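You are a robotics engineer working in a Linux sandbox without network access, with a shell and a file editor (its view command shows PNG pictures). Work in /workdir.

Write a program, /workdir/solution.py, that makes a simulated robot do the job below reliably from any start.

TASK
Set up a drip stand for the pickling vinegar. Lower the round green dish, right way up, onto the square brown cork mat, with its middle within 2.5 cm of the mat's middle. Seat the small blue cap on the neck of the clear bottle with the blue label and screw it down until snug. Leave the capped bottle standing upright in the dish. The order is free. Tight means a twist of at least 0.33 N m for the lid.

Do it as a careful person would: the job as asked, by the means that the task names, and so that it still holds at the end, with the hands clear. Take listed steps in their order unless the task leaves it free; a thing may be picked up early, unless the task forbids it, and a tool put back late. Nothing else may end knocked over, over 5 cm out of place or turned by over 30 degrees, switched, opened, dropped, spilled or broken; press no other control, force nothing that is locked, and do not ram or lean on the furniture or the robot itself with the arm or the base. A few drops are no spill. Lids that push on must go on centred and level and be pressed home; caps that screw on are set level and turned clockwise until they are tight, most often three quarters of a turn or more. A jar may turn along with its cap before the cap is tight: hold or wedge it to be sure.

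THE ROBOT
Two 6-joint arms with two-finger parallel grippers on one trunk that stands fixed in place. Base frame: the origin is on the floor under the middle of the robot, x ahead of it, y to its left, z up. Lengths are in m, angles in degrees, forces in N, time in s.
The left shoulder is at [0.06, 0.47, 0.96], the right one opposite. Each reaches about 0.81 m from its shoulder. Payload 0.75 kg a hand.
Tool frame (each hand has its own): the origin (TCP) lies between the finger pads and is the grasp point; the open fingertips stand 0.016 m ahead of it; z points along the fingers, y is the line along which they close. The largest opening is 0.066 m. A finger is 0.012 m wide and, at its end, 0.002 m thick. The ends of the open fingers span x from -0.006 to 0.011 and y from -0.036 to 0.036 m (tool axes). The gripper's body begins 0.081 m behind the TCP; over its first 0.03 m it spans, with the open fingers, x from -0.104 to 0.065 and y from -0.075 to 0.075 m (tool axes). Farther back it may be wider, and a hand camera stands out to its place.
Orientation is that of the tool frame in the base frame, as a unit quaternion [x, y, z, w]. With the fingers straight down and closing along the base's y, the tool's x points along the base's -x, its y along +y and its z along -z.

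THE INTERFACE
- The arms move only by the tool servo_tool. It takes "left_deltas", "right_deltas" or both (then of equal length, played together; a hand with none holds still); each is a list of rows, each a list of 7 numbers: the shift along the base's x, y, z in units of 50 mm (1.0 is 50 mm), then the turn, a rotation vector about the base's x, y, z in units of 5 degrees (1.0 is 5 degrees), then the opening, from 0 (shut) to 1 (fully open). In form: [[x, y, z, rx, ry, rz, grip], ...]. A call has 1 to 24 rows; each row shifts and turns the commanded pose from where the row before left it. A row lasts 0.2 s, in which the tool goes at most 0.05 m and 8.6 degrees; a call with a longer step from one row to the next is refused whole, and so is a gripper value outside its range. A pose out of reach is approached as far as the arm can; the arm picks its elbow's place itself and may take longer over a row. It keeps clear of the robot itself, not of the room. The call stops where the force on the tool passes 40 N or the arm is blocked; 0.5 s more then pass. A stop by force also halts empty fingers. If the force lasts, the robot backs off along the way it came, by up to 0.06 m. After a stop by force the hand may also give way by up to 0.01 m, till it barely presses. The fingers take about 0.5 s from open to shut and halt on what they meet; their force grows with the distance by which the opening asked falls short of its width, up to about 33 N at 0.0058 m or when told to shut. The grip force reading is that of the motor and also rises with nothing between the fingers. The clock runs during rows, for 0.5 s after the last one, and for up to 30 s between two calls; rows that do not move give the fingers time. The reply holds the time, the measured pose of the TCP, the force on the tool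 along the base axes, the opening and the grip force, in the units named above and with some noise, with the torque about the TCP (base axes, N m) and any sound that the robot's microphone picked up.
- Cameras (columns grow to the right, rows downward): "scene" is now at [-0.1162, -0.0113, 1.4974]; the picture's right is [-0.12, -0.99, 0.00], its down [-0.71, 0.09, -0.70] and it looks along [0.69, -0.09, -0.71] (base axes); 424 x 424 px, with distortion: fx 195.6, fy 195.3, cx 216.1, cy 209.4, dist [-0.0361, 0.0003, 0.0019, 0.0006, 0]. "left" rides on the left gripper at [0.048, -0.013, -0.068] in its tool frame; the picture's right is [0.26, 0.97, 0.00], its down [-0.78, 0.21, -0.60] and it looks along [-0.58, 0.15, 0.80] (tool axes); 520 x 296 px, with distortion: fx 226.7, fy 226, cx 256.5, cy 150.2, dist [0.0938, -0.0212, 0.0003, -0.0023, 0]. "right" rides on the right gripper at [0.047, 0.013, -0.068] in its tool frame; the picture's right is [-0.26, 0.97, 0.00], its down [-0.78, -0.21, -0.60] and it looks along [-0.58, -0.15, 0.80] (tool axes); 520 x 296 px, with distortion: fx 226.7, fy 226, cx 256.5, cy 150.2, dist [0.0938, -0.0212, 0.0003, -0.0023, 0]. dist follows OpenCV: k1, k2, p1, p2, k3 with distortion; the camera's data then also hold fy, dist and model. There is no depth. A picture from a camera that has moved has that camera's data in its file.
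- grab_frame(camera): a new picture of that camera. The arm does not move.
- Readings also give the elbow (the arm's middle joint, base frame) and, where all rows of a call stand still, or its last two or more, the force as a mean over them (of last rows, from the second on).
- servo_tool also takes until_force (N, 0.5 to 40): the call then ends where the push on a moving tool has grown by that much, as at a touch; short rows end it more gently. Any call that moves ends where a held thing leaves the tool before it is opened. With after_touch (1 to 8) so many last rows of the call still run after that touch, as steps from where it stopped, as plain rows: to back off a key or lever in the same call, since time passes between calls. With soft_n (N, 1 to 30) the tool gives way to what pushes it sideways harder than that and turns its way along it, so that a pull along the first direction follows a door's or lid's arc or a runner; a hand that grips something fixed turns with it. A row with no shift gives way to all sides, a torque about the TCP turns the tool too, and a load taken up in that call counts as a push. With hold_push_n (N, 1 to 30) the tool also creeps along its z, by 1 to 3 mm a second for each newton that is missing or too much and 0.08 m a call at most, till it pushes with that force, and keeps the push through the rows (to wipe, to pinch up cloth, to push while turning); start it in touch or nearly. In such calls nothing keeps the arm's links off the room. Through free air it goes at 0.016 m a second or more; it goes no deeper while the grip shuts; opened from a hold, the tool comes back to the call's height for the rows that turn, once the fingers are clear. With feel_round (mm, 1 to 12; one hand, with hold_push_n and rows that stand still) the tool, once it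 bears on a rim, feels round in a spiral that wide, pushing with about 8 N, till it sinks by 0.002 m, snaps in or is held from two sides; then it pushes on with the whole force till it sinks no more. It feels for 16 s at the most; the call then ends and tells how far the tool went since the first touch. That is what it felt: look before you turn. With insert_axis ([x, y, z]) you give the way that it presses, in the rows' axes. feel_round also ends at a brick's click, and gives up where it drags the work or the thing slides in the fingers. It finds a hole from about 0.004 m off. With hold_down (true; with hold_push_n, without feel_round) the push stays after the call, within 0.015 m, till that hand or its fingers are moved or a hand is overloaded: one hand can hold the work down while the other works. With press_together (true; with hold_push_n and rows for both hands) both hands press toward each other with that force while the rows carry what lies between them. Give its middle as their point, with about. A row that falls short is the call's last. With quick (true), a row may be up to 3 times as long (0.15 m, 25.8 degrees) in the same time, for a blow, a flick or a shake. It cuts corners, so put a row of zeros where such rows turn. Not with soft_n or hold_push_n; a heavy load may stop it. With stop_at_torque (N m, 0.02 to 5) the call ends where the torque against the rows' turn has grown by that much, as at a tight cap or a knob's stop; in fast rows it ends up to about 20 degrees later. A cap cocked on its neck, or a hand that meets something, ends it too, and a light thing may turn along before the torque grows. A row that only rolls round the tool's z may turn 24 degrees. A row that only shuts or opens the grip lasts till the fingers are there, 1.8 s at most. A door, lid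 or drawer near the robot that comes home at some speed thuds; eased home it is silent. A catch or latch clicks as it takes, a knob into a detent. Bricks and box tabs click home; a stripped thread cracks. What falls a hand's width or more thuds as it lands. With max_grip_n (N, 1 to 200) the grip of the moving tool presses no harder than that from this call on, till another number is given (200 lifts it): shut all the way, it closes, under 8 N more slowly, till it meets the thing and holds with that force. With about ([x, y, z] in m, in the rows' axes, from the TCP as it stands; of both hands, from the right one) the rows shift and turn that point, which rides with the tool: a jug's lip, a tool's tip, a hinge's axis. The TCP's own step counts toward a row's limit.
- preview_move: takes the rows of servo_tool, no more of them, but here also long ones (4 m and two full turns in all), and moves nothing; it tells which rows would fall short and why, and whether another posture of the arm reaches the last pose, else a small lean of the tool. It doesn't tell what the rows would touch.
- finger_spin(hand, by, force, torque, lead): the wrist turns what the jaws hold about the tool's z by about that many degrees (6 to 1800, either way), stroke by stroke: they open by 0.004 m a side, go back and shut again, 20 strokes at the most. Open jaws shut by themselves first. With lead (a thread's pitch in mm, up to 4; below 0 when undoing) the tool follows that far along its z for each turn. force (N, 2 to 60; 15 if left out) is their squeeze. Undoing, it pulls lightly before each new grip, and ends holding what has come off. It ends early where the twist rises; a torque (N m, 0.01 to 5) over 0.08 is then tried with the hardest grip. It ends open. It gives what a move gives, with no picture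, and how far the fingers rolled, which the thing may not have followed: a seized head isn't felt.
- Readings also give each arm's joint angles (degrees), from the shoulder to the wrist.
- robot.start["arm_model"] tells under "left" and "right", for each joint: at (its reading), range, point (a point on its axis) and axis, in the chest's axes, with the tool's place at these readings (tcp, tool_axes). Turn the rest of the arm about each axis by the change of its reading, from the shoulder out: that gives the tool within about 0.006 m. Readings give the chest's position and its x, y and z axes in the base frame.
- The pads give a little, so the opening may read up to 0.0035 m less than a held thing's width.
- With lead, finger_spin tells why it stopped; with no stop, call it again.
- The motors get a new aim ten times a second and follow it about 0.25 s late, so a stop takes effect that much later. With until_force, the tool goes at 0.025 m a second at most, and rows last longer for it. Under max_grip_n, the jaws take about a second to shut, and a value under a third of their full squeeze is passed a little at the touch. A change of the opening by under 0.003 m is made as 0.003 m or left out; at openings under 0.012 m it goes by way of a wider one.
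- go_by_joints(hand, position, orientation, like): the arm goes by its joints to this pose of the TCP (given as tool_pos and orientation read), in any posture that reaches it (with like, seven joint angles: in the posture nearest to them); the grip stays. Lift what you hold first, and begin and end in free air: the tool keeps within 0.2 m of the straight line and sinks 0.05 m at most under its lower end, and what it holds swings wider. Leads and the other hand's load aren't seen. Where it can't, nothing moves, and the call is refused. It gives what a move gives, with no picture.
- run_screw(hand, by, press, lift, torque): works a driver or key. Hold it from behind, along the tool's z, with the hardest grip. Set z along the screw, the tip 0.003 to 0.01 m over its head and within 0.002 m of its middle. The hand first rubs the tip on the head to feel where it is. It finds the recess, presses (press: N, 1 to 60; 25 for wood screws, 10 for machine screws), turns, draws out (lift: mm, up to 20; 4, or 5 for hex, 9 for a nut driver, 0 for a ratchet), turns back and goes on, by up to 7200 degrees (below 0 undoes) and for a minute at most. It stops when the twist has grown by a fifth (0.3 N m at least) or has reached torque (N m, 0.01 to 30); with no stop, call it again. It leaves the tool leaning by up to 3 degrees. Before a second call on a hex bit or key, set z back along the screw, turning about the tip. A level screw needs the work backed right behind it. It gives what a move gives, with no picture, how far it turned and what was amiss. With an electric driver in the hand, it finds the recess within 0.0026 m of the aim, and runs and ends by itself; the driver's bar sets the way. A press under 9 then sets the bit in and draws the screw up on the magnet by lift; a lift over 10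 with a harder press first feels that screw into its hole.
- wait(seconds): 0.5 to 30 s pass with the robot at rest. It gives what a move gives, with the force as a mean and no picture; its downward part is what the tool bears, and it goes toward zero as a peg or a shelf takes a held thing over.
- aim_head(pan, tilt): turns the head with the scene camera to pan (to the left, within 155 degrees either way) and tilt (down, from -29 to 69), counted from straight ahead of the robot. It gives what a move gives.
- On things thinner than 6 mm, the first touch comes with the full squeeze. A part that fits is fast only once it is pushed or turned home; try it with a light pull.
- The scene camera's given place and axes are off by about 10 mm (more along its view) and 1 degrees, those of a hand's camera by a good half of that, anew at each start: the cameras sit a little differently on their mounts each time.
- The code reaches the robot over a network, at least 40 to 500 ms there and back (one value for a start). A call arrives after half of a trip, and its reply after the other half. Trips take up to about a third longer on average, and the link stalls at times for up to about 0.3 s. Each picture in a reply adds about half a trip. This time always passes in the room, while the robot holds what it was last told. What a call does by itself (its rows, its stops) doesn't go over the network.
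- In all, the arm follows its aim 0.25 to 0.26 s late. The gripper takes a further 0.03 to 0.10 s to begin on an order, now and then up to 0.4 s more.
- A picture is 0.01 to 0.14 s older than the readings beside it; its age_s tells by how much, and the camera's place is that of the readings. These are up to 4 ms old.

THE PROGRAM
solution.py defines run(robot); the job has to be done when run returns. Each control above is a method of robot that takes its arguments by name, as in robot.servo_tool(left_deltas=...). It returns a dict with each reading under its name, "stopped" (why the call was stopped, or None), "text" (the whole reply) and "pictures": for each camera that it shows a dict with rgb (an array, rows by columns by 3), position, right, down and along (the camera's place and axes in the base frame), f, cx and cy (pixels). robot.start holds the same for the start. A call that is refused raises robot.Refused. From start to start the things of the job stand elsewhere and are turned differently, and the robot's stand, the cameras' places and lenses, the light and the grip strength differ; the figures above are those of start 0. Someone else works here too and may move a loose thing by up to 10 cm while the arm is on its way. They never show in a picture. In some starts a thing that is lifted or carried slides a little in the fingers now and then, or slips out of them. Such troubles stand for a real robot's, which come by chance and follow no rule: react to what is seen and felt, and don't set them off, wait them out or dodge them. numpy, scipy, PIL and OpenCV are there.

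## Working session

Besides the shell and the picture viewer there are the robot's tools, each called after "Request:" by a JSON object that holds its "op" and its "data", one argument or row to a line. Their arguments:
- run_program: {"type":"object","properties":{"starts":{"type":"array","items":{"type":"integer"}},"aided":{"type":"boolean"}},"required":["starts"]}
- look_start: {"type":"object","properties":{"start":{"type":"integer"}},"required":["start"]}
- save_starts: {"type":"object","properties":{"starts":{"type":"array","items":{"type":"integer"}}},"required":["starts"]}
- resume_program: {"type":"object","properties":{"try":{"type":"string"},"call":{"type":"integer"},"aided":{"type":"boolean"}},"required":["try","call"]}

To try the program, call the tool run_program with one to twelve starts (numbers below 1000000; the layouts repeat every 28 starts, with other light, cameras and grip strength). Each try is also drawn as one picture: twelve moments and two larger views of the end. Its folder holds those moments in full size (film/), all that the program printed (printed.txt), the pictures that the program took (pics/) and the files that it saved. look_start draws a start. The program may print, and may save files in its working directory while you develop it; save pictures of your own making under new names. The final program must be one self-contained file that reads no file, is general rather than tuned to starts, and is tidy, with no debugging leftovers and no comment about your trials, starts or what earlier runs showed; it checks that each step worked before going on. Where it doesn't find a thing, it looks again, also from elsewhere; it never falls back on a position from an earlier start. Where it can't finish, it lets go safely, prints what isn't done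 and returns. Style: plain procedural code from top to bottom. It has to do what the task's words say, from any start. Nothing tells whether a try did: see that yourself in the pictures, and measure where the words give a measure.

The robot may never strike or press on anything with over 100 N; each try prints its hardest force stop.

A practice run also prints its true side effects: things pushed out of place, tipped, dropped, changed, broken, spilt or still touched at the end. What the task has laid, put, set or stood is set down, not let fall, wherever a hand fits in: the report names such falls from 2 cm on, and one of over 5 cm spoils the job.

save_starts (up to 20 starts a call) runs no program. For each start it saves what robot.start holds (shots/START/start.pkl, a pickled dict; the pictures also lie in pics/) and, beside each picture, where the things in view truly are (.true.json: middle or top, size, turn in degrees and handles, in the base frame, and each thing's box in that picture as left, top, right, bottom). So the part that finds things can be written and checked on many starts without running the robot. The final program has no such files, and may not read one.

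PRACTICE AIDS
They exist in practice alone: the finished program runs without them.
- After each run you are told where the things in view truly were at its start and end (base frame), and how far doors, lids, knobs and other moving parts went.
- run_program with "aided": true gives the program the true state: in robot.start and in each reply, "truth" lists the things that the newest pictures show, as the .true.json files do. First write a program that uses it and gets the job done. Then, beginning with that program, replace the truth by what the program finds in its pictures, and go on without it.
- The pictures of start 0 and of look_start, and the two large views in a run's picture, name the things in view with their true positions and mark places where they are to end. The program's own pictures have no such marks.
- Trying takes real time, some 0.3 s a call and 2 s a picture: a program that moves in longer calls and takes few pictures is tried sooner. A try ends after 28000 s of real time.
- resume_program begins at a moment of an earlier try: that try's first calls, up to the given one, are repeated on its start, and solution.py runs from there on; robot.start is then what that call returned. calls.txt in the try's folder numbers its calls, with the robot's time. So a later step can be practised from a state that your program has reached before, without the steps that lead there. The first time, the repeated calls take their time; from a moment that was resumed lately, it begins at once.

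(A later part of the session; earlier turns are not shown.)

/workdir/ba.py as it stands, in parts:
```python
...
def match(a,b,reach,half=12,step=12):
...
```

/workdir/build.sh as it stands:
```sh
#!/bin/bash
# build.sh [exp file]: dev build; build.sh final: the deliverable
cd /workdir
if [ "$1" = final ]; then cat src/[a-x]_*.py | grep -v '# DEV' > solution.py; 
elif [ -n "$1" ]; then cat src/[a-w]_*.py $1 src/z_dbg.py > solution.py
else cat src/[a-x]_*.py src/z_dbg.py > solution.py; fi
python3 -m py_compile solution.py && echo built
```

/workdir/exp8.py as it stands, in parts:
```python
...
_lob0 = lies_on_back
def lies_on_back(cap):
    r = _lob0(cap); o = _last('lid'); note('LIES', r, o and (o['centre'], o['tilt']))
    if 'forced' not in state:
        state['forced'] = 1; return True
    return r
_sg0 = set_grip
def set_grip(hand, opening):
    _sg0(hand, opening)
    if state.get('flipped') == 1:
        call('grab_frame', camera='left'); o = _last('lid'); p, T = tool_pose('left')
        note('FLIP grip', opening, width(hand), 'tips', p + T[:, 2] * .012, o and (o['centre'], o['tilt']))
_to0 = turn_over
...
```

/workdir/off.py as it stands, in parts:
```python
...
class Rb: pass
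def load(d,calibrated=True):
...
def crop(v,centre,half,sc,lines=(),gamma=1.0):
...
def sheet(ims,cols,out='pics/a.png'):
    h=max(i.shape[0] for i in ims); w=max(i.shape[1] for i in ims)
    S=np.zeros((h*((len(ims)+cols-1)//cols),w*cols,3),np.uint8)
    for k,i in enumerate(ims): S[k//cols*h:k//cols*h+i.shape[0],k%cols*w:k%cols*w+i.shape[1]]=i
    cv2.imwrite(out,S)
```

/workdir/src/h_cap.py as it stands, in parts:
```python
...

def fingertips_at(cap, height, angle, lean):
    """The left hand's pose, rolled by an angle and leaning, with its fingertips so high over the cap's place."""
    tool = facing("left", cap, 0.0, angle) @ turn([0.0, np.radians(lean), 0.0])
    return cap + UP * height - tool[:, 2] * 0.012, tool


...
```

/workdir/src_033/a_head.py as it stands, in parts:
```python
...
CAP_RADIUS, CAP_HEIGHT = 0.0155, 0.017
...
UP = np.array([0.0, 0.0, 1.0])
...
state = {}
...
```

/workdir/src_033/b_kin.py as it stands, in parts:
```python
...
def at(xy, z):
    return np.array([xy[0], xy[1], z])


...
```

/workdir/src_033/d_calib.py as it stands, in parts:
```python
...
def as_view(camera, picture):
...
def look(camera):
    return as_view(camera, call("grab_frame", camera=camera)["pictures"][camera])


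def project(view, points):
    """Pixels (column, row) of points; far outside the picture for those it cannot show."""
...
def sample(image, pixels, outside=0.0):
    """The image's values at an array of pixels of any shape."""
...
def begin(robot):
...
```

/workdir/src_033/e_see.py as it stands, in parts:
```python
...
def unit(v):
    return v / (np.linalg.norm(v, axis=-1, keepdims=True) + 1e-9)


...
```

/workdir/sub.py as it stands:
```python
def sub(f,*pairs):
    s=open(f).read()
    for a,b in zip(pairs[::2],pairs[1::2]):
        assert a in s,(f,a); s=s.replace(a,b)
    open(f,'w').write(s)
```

```bash
cd /workdir; cat t67.py; cat off.py; cat src/e_see.py
```

```text
from off import *
import re
out={0:[],1:[]}
for d in sorted(glob.glob('runs/029_*')+glob.glob('runs/03[123]_*')):
    L=pickle.load(open(d+'/log.pkl','rb')); s=pickle.load(open(d+'/state.pkl','rb')); rb=Rb(); rb.start=L[0][2]; begin(rb); state['offsets']=s['offsets']; state['mounts']=s['mounts']
    N=open(d+'/notes.txt').read().split('\n'); n=9
    for l in N:
        if '> take_cap' in l: n=0
        m=re.match(r'\[(\d+)\] see cap left \[(.*?)\]',l)
        if m and n<2:
            cap=np.array(m.group(2).split(),float)
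            k=int(m.group(1)); state['reply']=[r for n_,kw,r in L[:k+1] if 'left_tool_pos' in r][-1]
            view=as_view('left',L[k][2]['pictures']['left'])
            angles=np.linspace(0,2*np.pi,24,endpoint=False); circle=np.c_[np.cos(angles),np.sin(angles),0*angles]
            a,b=(np.percentile(sample(view["rgb"], project(view, cap+UP*CAP_HEIGHT+circle*r))[:, 2],q) for r,q in ((0.007,20),(0.0143,50)))
            out[n].append((float(round(a/b,2)),d[5:],k,int(a),int(b))); n+=1
for o in out.values():
    o.sort(); print(len(o)); print(*o[:5],sep='\n'); print(o[-1])
import sys,time,pickle,glob,os
for f in sorted(glob.glob('src/[a-w]_*.py')): exec(compile(open(f).read(),f,'exec'))
np.set_printoptions(precision=4,suppress=True,linewidth=160)
_search=search
def search(*a,**k):
    r=_search(*a,**k); state['fit']=r[1]; return r
def note(*a): print(*a)
class Rb: pass
def load(d,calibrated=True):
    L=pickle.load(open(d+'/log.pkl','rb')); rb=Rb(); rb.start=L[0][2]; begin(rb); views=[]
    if calibrated and os.path.exists(d+'/state.pkl'):
        s=pickle.load(open(d+'/state.pkl','rb')); state['offsets']=s['offsets']; state['mounts']=s['mounts']
    for k,(n,kw,r) in enumerate(L):
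        if 'left_tool_pos' in r: state['reply']=r
        for c,p in r['pictures'].items():
            v=as_view(c,p); v['call']=k; v['truth']=r.get('truth'); v['reply']=state['reply']; views.append(v)
    if calibrated and 'balance' in s: state['balance']=s['balance']
    else:
        W=[v for v in views if v['call']<27]
        for v in W: v['grain']=grain_from_above(v)
        balance_colours(W)
    return L,views
NAME={'cap':'lid','dish':'nut dish','mat':'cork trivet','open bottle':'condiment bottle','capped bottle':'condiment bottle','head':'condiment bottle','ring':'condiment bottle'}
def tr(v,name):
    for o in v['truth'] or []:
        if o['name']==name and 'centre' in o and not (name=='lid' and max(o['size'])>0.05): return o
def circ(c,r,n=48):
    a=np.linspace(0,2*np.pi,n); return np.array(c)+r*np.c_[np.cos(a),np.sin(a),0*a]
def crop(v,centre,half,sc,lines=(),gamma=1.0):
    c=project(v,np.array(centre,float)); M=np.array([[sc,0,(half-c[0])*sc],[0,sc,(half-c[1])*sc]])
    im=cv2.warpAffine(v['rgb'][:,:,::-1],M,(int(2*half*sc),)*2,flags=cv2.INTER_CUBIC)
    im=(255*(im/255.)**gamma).astype(np.uint8)
    for P,col in lines:
        px=project(v,P)@M[:,:2].T+M[:,2]
        if abs(px).max()<1e4: cv2.polylines(im,[np.round(px*16).astype(np.int32)],False,col,1,cv2.LINE_AA,4)
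    if v['camera']!='scene': im=im[::-1,::-1].copy()
    cv2.putText(im,f"{v.get('call','')} {v['camera']}",(3,14),0,0.5,(0,255,255),1)
    return im
def sheet(ims,cols,out='pics/a.png'):
    h=max(i.shape[0] for i in ims); w=max(i.shape[1] for i in ims)
    S=np.zeros((h*((len(ims)+cols-1)//cols),w*cols,3),np.uint8)
    for k,i in enumerate(ims): S[k//cols*h:k//cols*h+i.shape[0],k%cols*w:k%cols*w+i.shape[1]]=i
    cv2.imwrite(out,S)
# ---------------------------------------------------------------- finding things in pictures

# For each thing: the colour that marks it and the least score at which it counts as seen.
# The ring is the blue collar under the bottle's thread; the head is the ring with the cap on it.
LOOKS = {"cap": ("blue", 0.36), "dish": ("green", 0.18), "mat": ("cork", 0.3), "ring": ("blue", 0.2),
         "head": ("blue", 0.12), "open bottle": ("pale", 0.33), "capped bottle": ("pale", 0.46)}
NAMES = {"cap": "cap", "dish": "dish", "ring": "bottle", "head": "bottle"}
NECK = {"open bottle": "ring", "capped bottle": "head"}
# Round things as circles (radius, height) whose hull is their outline.
PROFILE = {"cap": np.array([[CAP_RADIUS, 0.0], [CAP_RADIUS, CAP_HEIGHT - 0.0017], [CAP_RADIUS - 0.0017, CAP_HEIGHT]]),
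           "head": np.array([[RING_RADIUS, RING_HEIGHT - 0.0025], [CAP_RADIUS, BOTTLE_HEIGHT + 0.003]]),
           "dish": np.array([[DISH_FOOT, 0.0], [DISH_RADIUS, DISH_HEIGHT]])}


def unit(v):
    return v / (np.linalg.norm(v, axis=-1, keepdims=True) + 1e-9)


def ramp(values, low, high):
    return np.clip((values - low) / (high - low), 0.0, 1.0)


def colours(view):
    """Maps, from 0 to 1, of the colours that matter; the counter's own colour is their reference."""
    if "colours" not in view:
        balanced = view["rgb"].astype(np.float32) * state["balance"][view["camera"]]
        red, green, blue = np.moveaxis(np.log(balanced + 8.0), -1, 0)
        cool, fresh = blue - red, green - red
        near = view["camera"] in HANDS
        view["colours"] = {"blue": ramp(blue - green, -0.15, 0.25) if near else ramp(cool, -0.7, 0.6),
                           "pale": ramp(blue - green, -0.5, 0.0),
                           "green": ramp(fresh, -0.2, 0.08) * ramp(green - blue, -0.1, 0.05),
                           "cork": ramp(blur(fresh, 0.8), -0.25, -0.33) * ramp(fresh, -0.6, -0.45),
                           "stone": ramp(fresh, -0.5, -0.35) * ramp(cool, -0.2, -0.35)}
    return view["colours"]


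def mean_colour(view, colour, points):
    return sample(colours(view)[colour], project(view, points)).mean(-1)


def outline(thing, view, poses):
    """Points of the thing's outline as this view would show it, and the outward directions there."""
    feet = poses[:, None, :3]
    if thing == "mat":
        angles = poses[:, 3:] / MAT_SIDE + np.repeat(np.arange(4) * np.pi / 2, 8)
        outward = np.stack([np.cos(angles), np.sin(angles), 0 * angles], -1)
        along = np.cross(UP, outward) * np.tile(np.linspace(-0.85, 0.85, 8), 4)[:, None]
        return feet + (outward + along) * MAT_SIDE / 2 + UP * MAT_THICK, outward
    height = RING_HEIGHT if thing == "ring" else PROFILE[thing][:, 1].mean()
    sight = unit(feet + UP * height - view["place"])
    side = unit(np.cross(sight, UP))
    if thing == "ring":
        angles = np.radians(np.linspace(-80, 80, 17))[:, None]
        radial = np.cross(side, UP) * np.cos(angles) + side * np.sin(angles)
        return feet + UP * height + radial * (RING_RADIUS - 0.001), unit(np.cross(np.cross(UP, radial), sight))
    angles = (np.arange(32)[:, None] + 0.5) * np.pi / 16
    outward = side * np.cos(angles) + np.cross(side, sight) * np.sin(angles)
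    level = np.linalg.norm(outward[..., :2], axis=-1, keepdims=True)
    circle = PROFILE[thing][np.argmax(level * PROFILE[thing][:, 0] + outward[..., 2:] * PROFILE[thing][:, 1], -1)]
    radial, ahead = outward * [1, 1, 0] / level, np.cross(UP, side)
    if thing == "head":
        radial -= 2 * ahead * np.maximum((radial * ahead).sum(-1, keepdims=True), 0.0) * (outward[..., 2:] < 0)
    return feet + radial * circle[..., :1] + UP * circle[..., 1:], outward


def label_score(view, poses):
    """How well a label, white and blue with the counter to both sides, fits a bottle standing there."""
    feet = poses[:, None, :3]
    side = unit(np.cross(feet - view["place"], UP))
    halves = []
    for heights in ((0.02, 0.04, 0.06), (0.08, 0.1, 0.12)):
        across, height = (a.reshape(-1, 1) for a in np.meshgrid([-1.0, -0.5, 0.0, 0.5, 1.0], heights))
        inside = feet + UP * height + side * across * BOTTLE_RADIUS * 0.8
        beside = feet + UP * height + side * np.copysign(BOTTLE_RADIUS + 0.004 + 0.012 * np.abs(across), across)
        halves.append(mean_colour(view, "pale", inside) - mean_colour(view, "pale", beside))
    return np.min(halves, 0)


def score(thing, view, poses, step):
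    """How well the thing fits the view at each pose (x, y, z of its foot, and for the mat its turn)."""
    part, colour = NECK.get(thing, thing), LOOKS[thing][0]
    points, outward = outline(part, view, poses)
    pixel = np.linalg.norm(points - view["place"], axis=-1, keepdims=True) / view["focal"][0]
    margin = np.maximum(max(step, 0.0015), 1.5 * pixel)
    if part == "ring":
        shifts = (np.array([-1.0, 1.0]) * max(step / 3, 0.0004), (-0.004 - pixel, 0.004 + pixel))
    else:
        shifts = ((-margin, -0.35 * margin), (0.35 * margin, margin))
    on, off = (np.mean([mean_colour(view, colour, points + outward * shift) for shift in pair], 0) for pair in shifts)
    if thing in NECK:
        return np.minimum(1.3 * (on - off), label_score(view, poses) + 0.3 * (on - off))
    if thing == "cap" and step > 0.002:
        off += mean_colour(view, colour, points + outward * (margin + 0.005))
    return on - off


def footing(thing, places):
    """The height at which a thing stands at these places: on the counter, the mat or the dish's floor."""
    heights, seen = np.full(len(places), TOP), state["seen"]
    if thing != "mat" and "mat" in seen:
        heights += MAT_THICK * (off_mat(places, seen["mat"]) < 0.0)
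    if thing not in ("mat", "dish") and "dish" in seen:
        heights += DISH_FLOOR * (gap(places, seen["dish"]) < DISH_FOOT)
    return heights


def search(thing, view, centre, spans, step, pull=0.0):
    """The best pose on a grid about a centre, refined on ever finer grids, and its score.

    Each span is a direction of the search, as long as the search reaches to either side; where all are level,
    the thing is taken to stand. The pull favours poses near the centre.
    """
    pose, spans = np.r_[centre, 0.0][:4], np.array(spans, float)
    counts = np.ceil(np.linalg.norm(spans, axis=1) / step)
    while step > 0.0002:
        ticks = np.meshgrid(*[np.arange(-n, n + 1) * step for n in counts])
        poses = pose + np.stack(ticks, -1).reshape(-1, len(spans)) @ unit(spans)
        if not spans[:, 2].any():
            poses[:, 2] = footing(thing, poses)
        parts = np.array_split(poses, len(poses) // 4000 + 1)
        scores = np.concatenate([score(thing, view, part, step) for part in parts])
        best = np.argmax(scores - pull * gap(poses, centre))
        pose, step, counts = poses[best], step / 3, [4] * len(spans)
    return pose, scores[best]


def guess(thing, view, near=None, reach=0.12):
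    """The standing pose that fits this view best, near a place or anywhere on the counter, and its score."""
    centre, reach, pull = ((0.47, 0.0), (0.26, 0.62), 0.0) if near is None else (near, (reach, reach), 0.5)
    spans = [[reach[0], 0, 0, 0], [0, reach[1], 0, 0]] + [[0, 0, 0, MAT_SIDE * np.pi / 4]] * (thing == "mat")
    step = {"mat": 0.018, "dish": 0.008, "cap": 0.004}.get(thing, 0.003)
    return search(thing, view, at(centre, TOP), spans, step, pull)


def see(thing, view, near=None, reach=0.12):
    """Where the thing plainly stands in this view; None if it is not seen."""
    pose, fit = guess(thing, view, near, reach)
    if fit < LOOKS[thing][1]:
        return None
    state["seen"][thing] = pose if thing == "mat" else pose[:3]
    return state["seen"][thing]


def counter_edge(view):
    """The x of the counter's front edge, from the lower border of its stone."""
    places = np.arange(0.15, 0.45, 0.001)
    line = np.stack(np.meshgrid(places, np.linspace(-0.3, 0.3, 60), [TOP - TOP_THICK], indexing="ij"), -1)[:, :, 0]
    behind, before = ([mean_colour(view, "stone", line + [shift, 0.0, 0.0]) for shift in shifts]
                      for shifts in ((0.002, 0.01, 0.03, 0.06), (-0.002, -0.006, -0.015)))
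    return places[np.argmax(np.mean(behind, 0) - np.mean(before, 0))]


def balance_colours(views):
    """Gains for each camera's red, green and blue that give the counter its usual colour."""
    state["balance"] = {}
    for camera in CAMERAS:
        stone = np.concatenate([sample(view["rgb"], project(view, GRID[view["grain"][1] > 0]))
                                for view in views if view["camera"] == camera])
        red_green_blue = np.median(stone, 0)
        state["balance"][camera] = np.float32([1.0, 0.79, 0.485] * red_green_blue[:1] / red_green_blue)
```

```bash
cd /workdir; cat > t68.py <<'EOF'
from off import *
import re
ims=[]
for d in sorted(glob.glob('runs/035_*')):
    L,V=load(d); N=open(d+'/notes.txt').read().split('\n'); last=None; n=0
    for l in N:
        m=re.match(r'\[(\d+)\] see cap left \[(.*?)\]',l)
        if m: last=(int(m.group(1)),np.array(m.group(2).split(),float))
        m=re.match(r'\[(\d+)\] LIES (\w+) .*, (\d+)\)',l)
        if m and n<3:
            n+=1; k=int(m.group(1)); cap=last[1]
            for kk in (last[0],k):
                v=[v for v in V if v['call']==kk and v['camera']=='left'][0]
                a=np.arange(24)*np.pi/12; c=np.c_[np.cos(a),np.sin(a),0*a]
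                mid,rim=(sample(v['rgb'],project(v,cap+UP*CAP_HEIGHT+c*r))[:,2] for r in (0.007,CAP_RADIUS-.0012))
                print(d,kk,m.group(3),round(np.percentile(mid,20)/np.median(rim),2),int(np.percentile(mid,20)),int(np.median(rim)))
                ims.append(crop(v,cap+UP*.012,65,2,[(cap+UP*CAP_HEIGHT+c*.007,(0,255,0)),(cap+UP*CAP_HEIGHT+c*.0143,(0,0,255))]))
sheet(ims,6)
EOF
python3 t68.py
```

```text
runs/035_start16 87 0 1.0 60 60
runs/035_start16 89 0 0.95 52 55
runs/035_start16 195 180 0.47 21 45
runs/035_start16 197 180 0.56 22 39
runs/035_start16 551 180 0.61 32 53
runs/035_start16 553 180 0.83 31 38
runs/035_start5 122 0 0.78 41 53
runs/035_start5 124 0 0.81 39 48
runs/035_start5 240 180 0.08 3 38
runs/035_start5 242 180 0.15 3 20
runs/035_start5 354 0 0.69 23 33
runs/035_start5 356 0 0.83 19 23
runs/035_start7 45 0 0.76 54 71
runs/035_start7 47 0 0.88 48 54
runs/035_start7 145 180 0.13 7 52
runs/035_start7 147 180 0.1 4 46
runs/035_start7 244 0 0.75 51 69
runs/035_start7 246 0 0.77 48 62
```

View /workdir/pics/a.png

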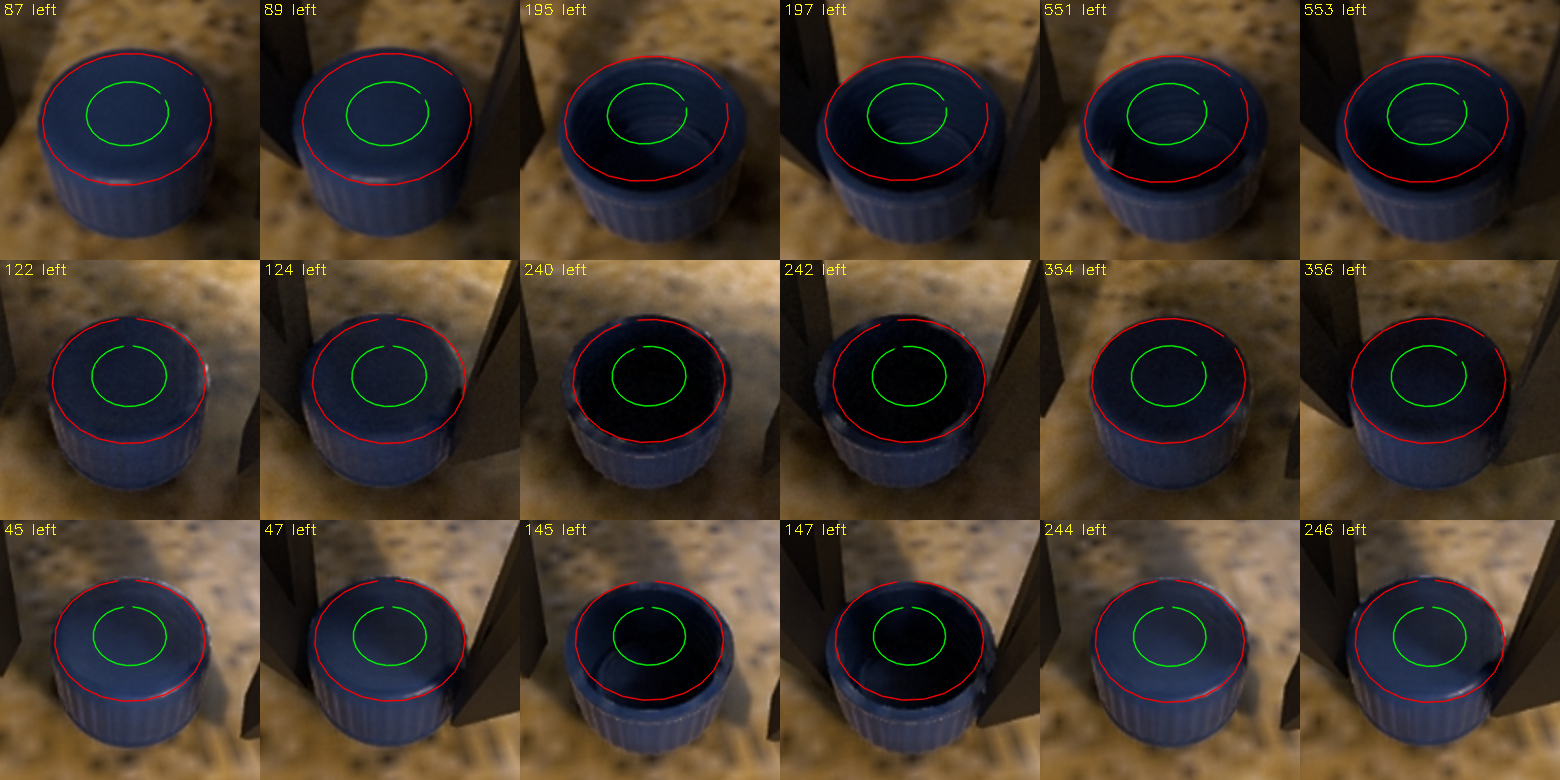

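```bash
cd /workdir; cat > t69.py <<'EOF'
from off import *
import re
D=[]
for d in sorted(glob.glob('runs/029_*')+glob.glob('runs/03[1-5]_*')):
    L=pickle.load(open(d+'/log.pkl','rb')); s=pickle.load(open(d+'/state.pkl','rb')); rb=Rb(); rb.start=L[0][2]; begin(rb); state['offsets']=s['offsets']; state['mounts']=s['mounts']
    N=open(d+'/notes.txt').read().split('\n'); last=None
    for l in N:
        m=re.match(r'\[(\d+)\] see cap left \[(.*?)\]',l)
        if m: last=(int(m.group(1)),np.array(m.group(2).split(),float))
        m=re.match(r'\[(\d+)\] > grasp left cap',l)
        if m and last and int(m.group(1))==last[0]:
            k,cap=last
            ks=[k]+[j for j in range(k+1,k+4) if L[j][0]=='grab_frame' and 'left' in L[j][2]['pictures']][:1]
            for n,j in enumerate(ks):
                state['reply']=[r for n_,kw,r in L[:j+1] if 'left_tool_pos' in r][-1]
                view=as_view('left',L[j][2]['pictures']['left'])
                t=[o['tilt'] for jj in range(max(0,k-25),k+4) for o in (L[jj][2].get('truth') or []) if o['name']=='lid' and 'size' in o and max(o['size'])<.05]
                D.append((d[5:],j,n,t[-1] if t else 0,cap,view))
pickle.dump(D,open('/tmp/capviews.pkl','wb')); print(len(D), sum(x[3]>90 for x in D))
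EOF
python3 t69.py; cat > t70.py <<'EOF'
from off import *
D=pickle.load(open('/tmp/capviews.pkl','rb'))
a=np.arange(24)*np.pi/12; c=np.c_[np.cos(a),np.sin(a),0*a]
def blue(v,cap,rs,h=CAP_HEIGHT): return np.concatenate([sample(v['rgb'],project(v,cap+UP*h+c*r))[:,2] for r in rs])
F={'old':lambda v,cap:np.percentile(blue(v,cap,[.007]),20)/np.median(blue(v,cap,[.0143]))}
for q in (3,5,10):
  for rs in ((.004,.007,.010),(.005,.008,.011),(.006,.009,.012)):
    for qq in (50,75):
      F[f'{q} {rs} rim{qq}']=lambda v,cap,q=q,rs=rs,qq=qq:np.percentile(blue(v,cap,rs),q)/np.percentile(blue(v,cap,[.0143]),qq)
    F[f'{q} {rs} all75']=lambda v,cap,q=q,rs=rs:np.percentile(blue(v,cap,rs),q)/np.percentile(blue(v,cap,rs+(.0143,)),75)
for name,f in F.items():
    out=[]
    for n in (0,1):
        up=sorted(f(x[5],x[4]) for x in D if x[2]==n and x[3]<20); inv=sorted(f(x[5],x[4]) for x in D if x[2]==n and x[3]>160)
        out.append(f'up {np.round(up[:3],2)} inv {np.round(inv[-3:],2)} ({len(up)},{len(inv)})')
    print(name,*out)
EOF
python3 t70.py
```

```text
158 18
old up [0.53 0.57 0.58] inv [0.49 0.51 0.61] (70,9) up [0.48 0.53 0.55] inv [0.56 0.63 0.83] (70,9)
3 (0.004, 0.007, 0.01) rim50 up [0.46 0.5  0.5 ] inv [0.22 0.23 0.29] (70,9) up [0.26 0.35 0.38] inv [0.2  0.21 0.21] (70,9)
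3 (0.004, 0.007, 0.01) rim75 up [0.32 0.36 0.37] inv [0.17 0.17 0.19] (70,9) up [0.14 0.23 0.32] inv [0.14 0.17 0.17] (70,9)
3 (0.004, 0.007, 0.01) all75 up [0.29 0.37 0.39] inv [0.21 0.22 0.24] (70,9) up [0.14 0.21 0.32] inv [0.15 0.18 0.19] (70,9)
3 (0.005, 0.008, 0.011) rim50 up [0.46 0.48 0.5 ] inv [0.2  0.21 0.28] (70,9) up [0.25 0.29 0.3 ] inv [0.2  0.2  0.23] (70,9)
3 (0.005, 0.008, 0.011) rim75 up [0.27 0.35 0.38] inv [0.16 0.18 0.18] (70,9) up [0.15 0.22 0.25] inv [0.15 0.16 0.16] (70,9)
3 (0.005, 0.008, 0.011) all75 up [0.25 0.36 0.38] inv [0.19 0.24 0.25] (70,9) up [0.15 0.21 0.27] inv [0.17 0.18 0.18] (70,9)
3 (0.006, 0.009, 0.012) rim50 up [0.43 0.47 0.48] inv [0.18 0.2  0.23] (70,9) up [0.2  0.23 0.3 ] inv [0.16 0.21 0.21] (70,9)
3 (0.006, 0.009, 0.012) rim75 up [0.27 0.35 0.35] inv [0.15 0.15 0.16] (70,9) up [0.12 0.18 0.2 ] inv [0.13 0.14 0.17] (70,9)
3 (0.006, 0.009, 0.012) all75 up [0.25 0.36 0.37] inv [0.18 0.19 0.19] (70,9) up [0.11 0.16 0.21] inv [0.14 0.16 0.18] (70,9)
5 (0.004, 0.007, 0.01) rim50 up [0.48 0.5  0.52] inv [0.28 0.28 0.34] (70,9) up [0.31 0.42 0.43] inv [0.24 0.25 0.28] (70,9)
5 (0.004, 0.007, 0.01) rim75 up [0.34 0.38 0.38] inv [0.2  0.22 0.24] (70,9) up [0.16 0.27 0.34] inv [0.18 0.2  0.2 ] (70,9)
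5 (0.004, 0.007, 0.01) all75 up [0.31 0.39 0.4 ] inv [0.27 0.29 0.32] (70,9) up [0.17 0.26 0.36] inv [0.21 0.22 0.23] (70,9)
5 (0.005, 0.008, 0.011) rim50 up [0.46 0.49 0.51] inv [0.22 0.25 0.3 ] (70,9) up [0.29 0.37 0.37] inv [0.22 0.22 0.27] (70,9)
5 (0.005, 0.008, 0.011) rim75 up [0.32 0.36 0.38] inv [0.18 0.19 0.2 ] (70,9) up [0.15 0.25 0.31] inv [0.18 0.18 0.18] (70,9)
5 (0.005, 0.008, 0.011) all75 up [0.29 0.37 0.39] inv [0.24 0.26 0.27] (70,9) up [0.15 0.24 0.34] inv [0.19 0.21 0.21] (70,9)
5 (0.006, 0.009, 0.012) rim50 up [0.45 0.5  0.51] inv [0.21 0.22 0.25] (70,9) up [0.27 0.3  0.37] inv [0.19 0.23 0.26] (70,9)
5 (0.006, 0.009, 0.012) rim75 up [0.31 0.36 0.37] inv [0.16 0.17 0.17] (70,9) up [0.18 0.23 0.26] inv [0.15 0.17 0.18] (70,9)
5 (0.006, 0.009, 0.012) all75 up [0.29 0.37 0.39] inv [0.2  0.2  0.21] (70,9) up [0.17 0.22 0.28] inv [0.17 0.2  0.2 ] (70,9)
10 (0.004, 0.007, 0.01) rim50 up [0.51 0.51 0.54] inv [0.34 0.38 0.43] (70,9) up [0.37 0.45 0.5 ] inv [0.32 0.33 0.58] (70,9)
10 (0.004, 0.007, 0.01) rim75 up [0.36 0.4  0.4 ] inv [0.25 0.25 0.38] (70,9) up [0.25 0.32 0.37] inv [0.22 0.27 0.46] (70,9)
10 (0.004, 0.007, 0.01) all75 up [0.33 0.42 0.43] inv [0.33 0.33 0.49] (70,9) up [0.25 0.3  0.37] inv [0.24 0.29 0.52] (70,9)
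10 (0.005, 0.008, 0.011) rim50 up [0.49 0.54 0.55] inv [0.3  0.31 0.36] (70,9) up [0.32 0.45 0.46] inv [0.29 0.33 0.35] (70,9)
10 (0.005, 0.008, 0.011) rim75 up [0.36 0.39 0.41] inv [0.23 0.23 0.26] (70,9) up [0.24 0.28 0.37] inv [0.2  0.27 0.28] (70,9)
10 (0.005, 0.008, 0.011) all75 up [0.33 0.41 0.42] inv [0.3  0.31 0.36] (70,9) up [0.24 0.27 0.37] inv [0.23 0.29 0.33] (70,9)
10 (0.006, 0.009, 0.012) rim50 up [0.49 0.53 0.53] inv [0.26 0.29 0.33] (70,9) up [0.3  0.45 0.46] inv [0.24 0.26 0.29] (70,9)
10 (0.006, 0.009, 0.012) rim75 up [0.35 0.38 0.39] inv [0.19 0.22 0.22] (70,9) up [0.21 0.27 0.35] inv [0.19 0.19 0.21] (70,9)
10 (0.006, 0.009, 0.012) all75 up [0.32 0.4  0.4 ] inv [0.25 0.27 0.28] (70,9) up [0.2  0.25 0.36] inv [0.22 0.22 0.22] (70,9)
```

```bash
cd /workdir; cat > t71.py <<'EOF'
from off import *
D=pickle.load(open('/tmp/capviews.pkl','rb'))
def prof(v,cap,rs,span,n=13):
    toward=unit(at(v['place']-cap,0.0)); a=np.radians(np.linspace(-span,span,n))[:,None]
    rad=toward*np.cos(a)+np.cross(UP,toward)*np.sin(a)
    return sample(v['rgb'],project(v,cap+UP*CAP_HEIGHT+rad*np.array(rs)[:,None,None]))[...,2]+2.0
F={}
for span in (60,90,180):
  for ri in ((.008,.01,.012),(.009,.011,.013),(.005,.007,.009,.011,.013)):
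    for ro in ((.014,.0155),(.0135,.015,.0165)):
      for q in (50,):
        F[f'{span} {ri} {ro} {q}']=lambda v,cap,span=span,ri=ri,ro=ro,q=q:np.percentile(prof(v,cap,ri,span).min(0)/prof(v,cap,ro,span).max(0),q)
    F[f'{span} {ri} step']=lambda v,cap,span=span,ri=ri:(lambda p:np.median((p[:-3]/p[3:]).min(0)))(prof(v,cap,np.arange(ri[0],.0171,.001),span))
for name,f in F.items():
    out=[]
    for n in (0,1):
        up=sorted(f(x[5],x[4]) for x in D if x[2]==n and x[3]<20); inv=sorted(f(x[5],x[4]) for x in D if x[2]==n and x[3]>160)
        out.append(f'up {np.round(up[:3],2)} inv {np.round(inv[-3:],2)}')
    print(name,*out)
f=lambda v,cap:np.median(prof(v,cap,(.008,.01,.012),90).min(0)/prof(v,cap,(.0135,.015,.0165),90).max(0))
up=sorted([x for x in D if x[2]==0 and x[3]<20],key=lambda x:f(x[5],x[4]))[:6]; inv=sorted([x for x in D if x[2]==0 and x[3]>160],key=lambda x:-f(x[5],x[4]))[:6]
sheet([crop(x[5],x[4]+UP*.012,60,2,gamma=.6) for x in up+inv],6)
EOF
python3 t71.py
```

```text
60 (0.008, 0.01, 0.012) (0.014, 0.0155) 50 up [0.46 0.67 0.68] inv [1.   1.   1.04] up [0.42 0.59 0.64] inv [1.   1.03 1.06]
60 (0.008, 0.01, 0.012) (0.0135, 0.015, 0.0165) 50 up [0.45 0.6  0.68] inv [0.48 0.56 0.62] up [0.42 0.57 0.61] inv [0.31 0.5  0.56]
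60 (0.008, 0.01, 0.012) step up [0.51 0.64 0.67] inv [0.26 0.28 0.44] up [0.45 0.5  0.64] inv [0.2  0.25 0.45]
60 (0.009, 0.011, 0.013) (0.014, 0.0155) 50 up [0.46 0.65 0.68] inv [0.97 0.97 1.  ] up [0.45 0.59 0.63] inv [0.96 0.97 1.  ]
60 (0.009, 0.011, 0.013) (0.0135, 0.015, 0.0165) 50 up [0.45 0.6  0.68] inv [0.39 0.44 0.62] up [0.45 0.6  0.64] inv [0.25 0.42 0.58]
60 (0.009, 0.011, 0.013) step up [0.51 0.64 0.67] inv [0.26 0.28 0.44] up [0.45 0.5  0.64] inv [0.2  0.25 0.45]
60 (0.005, 0.007, 0.009, 0.011, 0.013) (0.014, 0.0155) 50 up [0.45 0.5  0.63] inv [0.97 0.97 1.  ] up [0.41 0.45 0.54] inv [0.96 0.97 1.  ]
60 (0.005, 0.007, 0.009, 0.011, 0.013) (0.0135, 0.015, 0.0165) 50 up [0.45 0.54 0.6 ] inv [0.39 0.44 0.62] up [0.42 0.45 0.55] inv [0.25 0.26 0.42]
60 (0.005, 0.007, 0.009, 0.011, 0.013) step up [0.51 0.64 0.67] inv [0.26 0.28 0.44] up [0.45 0.5  0.55] inv [0.2  0.25 0.33]
90 (0.008, 0.01, 0.012) (0.014, 0.0155) 50 up [0.59 0.69 0.7 ] inv [0.94 0.97 0.98] up [0.52 0.64 0.67] inv [1.   1.   1.02]
90 (0.008, 0.01, 0.012) (0.0135, 0.015, 0.0165) 50 up [0.6  0.62 0.68] inv [0.48 0.52 0.56] up [0.52 0.62 0.68] inv [0.48 0.5  0.56]
90 (0.008, 0.01, 0.012) step up [0.59 0.64 0.75] inv [0.38 0.39 0.46] up [0.5  0.54 0.63] inv [0.34 0.46 0.5 ]
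90 (0.009, 0.011, 0.013) (0.014, 0.0155) 50 up [0.59 0.69 0.71] inv [0.93 0.94 0.96] up [0.53 0.54 0.63] inv [0.94 0.95 0.98]
90 (0.009, 0.011, 0.013) (0.0135, 0.015, 0.0165) 50 up [0.6  0.62 0.7 ] inv [0.44 0.48 0.53] up [0.54 0.64 0.64] inv [0.35 0.42 0.58]
90 (0.009, 0.011, 0.013) step up [0.59 0.64 0.75] inv [0.38 0.39 0.46] up [0.5  0.54 0.63] inv [0.34 0.46 0.5 ]
90 (0.005, 0.007, 0.009, 0.011, 0.013) (0.014, 0.0155) 50 up [0.59 0.65 0.67] inv [0.93 0.94 0.96] up [0.53 0.54 0.58] inv [0.94 0.95 0.98]
90 (0.005, 0.007, 0.009, 0.011, 0.013) (0.0135, 0.015, 0.0165) 50 up [0.6  0.6  0.65] inv [0.44 0.44 0.48] up [0.5  0.54 0.62] inv [0.29 0.35 0.42]
90 (0.005, 0.007, 0.009, 0.011, 0.013) step up [0.59 0.64 0.75] inv [0.38 0.39 0.46] up [0.5  0.54 0.56] inv [0.34 0.34 0.46]
180 (0.008, 0.01, 0.012) (0.014, 0.0155) 50 up [0.71 0.71 0.73] inv [0.72 0.74 0.77] up [0.58 0.65 0.67] inv [0.71 0.8  0.94]
180 (0.008, 0.01, 0.012) (0.0135, 0.015, 0.0165) 50 up [0.7  0.72 0.73] inv [0.62 0.7  0.71] up [0.59 0.6  0.64] inv [0.67 0.68 0.83]
180 (0.008, 0.01, 0.012) step up [0.64 0.7  0.73] inv [0.68 0.72 0.76] up [0.58 0.67 0.68] inv [0.75 0.76 0.82]
180 (0.009, 0.011, 0.013) (0.014, 0.0155) 50 up [0.71 0.73 0.74] inv [0.77 0.83 0.83] up [0.57 0.7  0.72] inv [0.75 0.82 0.84]
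180 (0.009, 0.011, 0.013) (0.0135, 0.015, 0.0165) 50 up [0.67 0.72 0.75] inv [0.77 0.78 0.79] up [0.57 0.62 0.64] inv [0.69 0.73 0.82]
180 (0.009, 0.011, 0.013) step up [0.64 0.7  0.73] inv [0.68 0.72 0.76] up [0.58 0.67 0.68] inv [0.75 0.76 0.82]
180 (0.005, 0.007, 0.009, 0.011, 0.013) (0.014, 0.0155) 50 up [0.6  0.63 0.66] inv [0.71 0.71 0.73] up [0.51 0.53 0.55] inv [0.72 0.8  0.81]
180 (0.005, 0.007, 0.009, 0.011, 0.013) (0.0135, 0.015, 0.0165) 50 up [0.54 0.62 0.67] inv [0.62 0.72 0.75] up [0.54 0.55 0.55] inv [0.68 0.73 0.78]
180 (0.005, 0.007, 0.009, 0.011, 0.013) step up [0.64 0.65 0.7 ] inv [0.68 0.72 0.76] up [0.53 0.67 0.68] inv [0.75 0.76 0.82]
```

View /workdir/pics/a.png

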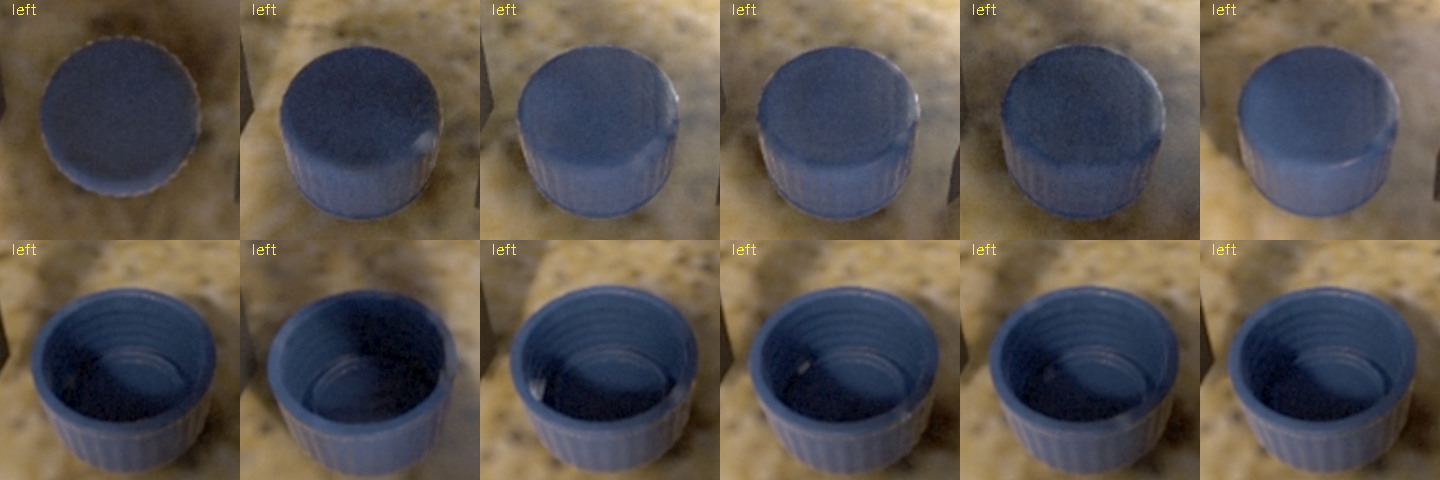

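```bash
cd /workdir; cat > t71.py <<'EOF'
from off import *
D=pickle.load(open('/tmp/capviews.pkl','rb'))
D=[x for x in D if unit(x[5]['place']-x[4])[2]<0.88]
def prof(v,cap,rs,span,n=13):
    toward=unit(at(v['place']-cap,0.0)); a=np.radians(np.linspace(-span,span,n))[:,None]
    rad=toward*np.cos(a)+np.cross(UP,toward)*np.sin(a)
    return sample(v['rgb'],project(v,cap+UP*CAP_HEIGHT+rad*np.array(rs)[:,None,None]))[...,2]+2.0
for span in (30,45,60):
  for hi in (.018,.019,.020):
    for k in (2,3):
      f=lambda v,cap:(lambda p:np.median((p[:-k]/p[k:]).min(0)))(prof(v,cap,np.arange(.01,hi+.0001,.001),span))
      out=[]
      for n in (0,1):
        up=sorted(f(x[5],x[4]) for x in D if x[2]==n and x[3]<20); inv=sorted(f(x[5],x[4]) for x in D if x[2]==n and x[3]>160)
        out.append(f'up {np.round(up[:3],2)} inv {np.round(inv[-3:],2)} {len(up)} {len(inv)}')
      print(span,hi,k,*out)
EOF
python3 t71.py
```

```text
30 0.018 2 up [0.57 0.67 0.69] inv [0.2  0.21 0.3 ] 47 9 up [0.57 0.64 0.66] inv [0.18 0.2  0.3 ] 47 9
30 0.018 3 up [0.48 0.62 0.62] inv [0.16 0.16 0.26] 47 9 up [0.51 0.6  0.61] inv [0.14 0.2  0.24] 47 9
30 0.019 2 up [0.57 0.67 0.69] inv [0.2  0.21 0.3 ] 47 9 up [0.57 0.64 0.66] inv [0.18 0.2  0.3 ] 47 9
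30 0.019 3 up [0.48 0.62 0.62] inv [0.16 0.16 0.26] 47 9 up [0.51 0.6  0.61] inv [0.14 0.2  0.24] 47 9
30 0.02 2 up [0.57 0.67 0.69] inv [0.2  0.21 0.3 ] 47 9 up [0.57 0.64 0.66] inv [0.18 0.2  0.3 ] 47 9
30 0.02 3 up [0.48 0.62 0.62] inv [0.16 0.16 0.26] 47 9 up [0.51 0.6  0.61] inv [0.14 0.2  0.24] 47 9
45 0.018 2 up [0.57 0.72 0.73] inv [0.2  0.21 0.3 ] 47 9 up [0.51 0.7  0.7 ] inv [0.2  0.21 0.3 ] 47 9
45 0.018 3 up [0.48 0.66 0.68] inv [0.16 0.18 0.26] 47 9 up [0.51 0.62 0.65] inv [0.17 0.2  0.24] 47 9
45 0.019 2 up [0.57 0.72 0.73] inv [0.2  0.21 0.3 ] 47 9 up [0.51 0.7  0.7 ] inv [0.2  0.21 0.3 ] 47 9
45 0.019 3 up [0.48 0.66 0.68] inv [0.16 0.18 0.26] 47 9 up [0.48 0.62 0.65] inv [0.17 0.2  0.24] 47 9
45 0.02 2 up [0.57 0.71 0.72] inv [0.2  0.21 0.3 ] 47 9 up [0.51 0.69 0.7 ] inv [0.2  0.21 0.3 ] 47 9
45 0.02 3 up [0.48 0.66 0.68] inv [0.16 0.18 0.26] 47 9 up [0.48 0.62 0.65] inv [0.17 0.2  0.24] 47 9
60 0.018 2 up [0.57 0.74 0.75] inv [0.25 0.26 0.3 ] 47 9 up [0.5  0.71 0.73] inv [0.25 0.26 0.32] 47 9
60 0.018 3 up [0.51 0.67 0.72] inv [0.22 0.24 0.26] 47 9 up [0.45 0.63 0.69] inv [0.19 0.2  0.31] 47 9
60 0.019 2 up [0.57 0.74 0.75] inv [0.25 0.26 0.3 ] 47 9 up [0.5  0.7  0.71] inv [0.25 0.26 0.32] 47 9
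60 0.019 3 up [0.51 0.67 0.72] inv [0.2  0.24 0.26] 47 9 up [0.44 0.63 0.64] inv [0.19 0.2  0.31] 47 9
60 0.02 2 up [0.57 0.73 0.73] inv [0.25 0.26 0.3 ] 47 9 up [0.5  0.62 0.62] inv [0.25 0.26 0.32] 47 9
60 0.02 3 up [0.51 0.67 0.68] inv [0.2  0.24 0.26] 47 9 up [0.44 0.63 0.63] inv [0.19 0.2  0.31] 47 9
```

```bash
cd /workdir; cat > /tmp/e.py <<'EOF'
import sys; sys.path.insert(0,'/workdir')
from sub import sub
s=open('src/h_cap.py').read()
a=s.index('def lies_on_back'); b=s.index('def fingertips_at')
s=s[:a]+'''def lies_on_back(cap):
    """Whether the left hand's camera looks into the cap's hollow, which is much darker than the near rim before it."""
    view, angles = look("left"), np.radians(np.linspace(-45, 45, 13))[:, None]
    toward = unit(at(view["place"] - cap, 0.0))
    rays = toward * np.cos(angles) + np.cross(UP, toward) * np.sin(angles)
    points = cap + UP * CAP_HEIGHT + rays * np.linspace(0.01, 0.019, 10)[:, None, None]
    light = sample(view["rgb"], project(view, points))[..., 2] + 3.0
    return np.median((light[:-2] / light[2:]).min(0)) < 0.42


'''+s[b:]
open('src/h_cap.py','w').write(s)
EOF
python3 /tmp/e.py; cat > t71.py <<'EOF'
from off import *
D=pickle.load(open('/tmp/capviews.pkl','rb'))
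D=[x for x in D if unit(x[5]['place']-x[4])[2]<0.88 and x[2]==1]
def f(view,cap,c):
    angles = np.radians(np.linspace(-45, 45, 13))[:, None]
    toward = unit(at(view["place"] - cap, 0.0))
    rays = toward * np.cos(angles) + np.cross(UP, toward) * np.sin(angles)
    points = cap + UP * CAP_HEIGHT + rays * np.linspace(0.01, 0.019, 10)[:, None, None]
    light = sample(view["rgb"], project(view, points))[..., 2] + c
    return np.median((light[:-2] / light[2:]).min(0)), np.median(light)
for c in (2,3,5):
    up=sorted((f(x[5],x[4],c)+(x[0],) for x in D if x[3]<20)); inv=sorted(f(x[5],x[4],c)+(x[0],) for x in D if x[3]>160)
    print(c,[(round(float(a),2),int(b),n) for a,b,n in up[:3]],[(round(float(a),2),int(b),n) for a,b,n in inv[-3:]])
EOF
python3 t71.py; ./build.sh exp8.py
```

```text
2 [(0.51, 43, '035_start5'), (0.7, 68, '033_start129'), (0.7, 51, '031_start117')] [(0.2, 32, '035_start7'), (0.21, 22, '035_start16'), (0.3, 20, '032_start16')]
3 [(0.52, 44, '035_start5'), (0.7, 69, '033_start129'), (0.7, 52, '031_start117')] [(0.21, 33, '035_start7'), (0.22, 23, '035_start16'), (0.31, 21, '032_start16')]
5 [(0.53, 46, '035_start5'), (0.71, 71, '033_start129'), (0.71, 54, '031_start117')] [(0.24, 20, '035_start5'), (0.25, 25, '035_start16'), (0.33, 23, '032_start16')]
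built
```

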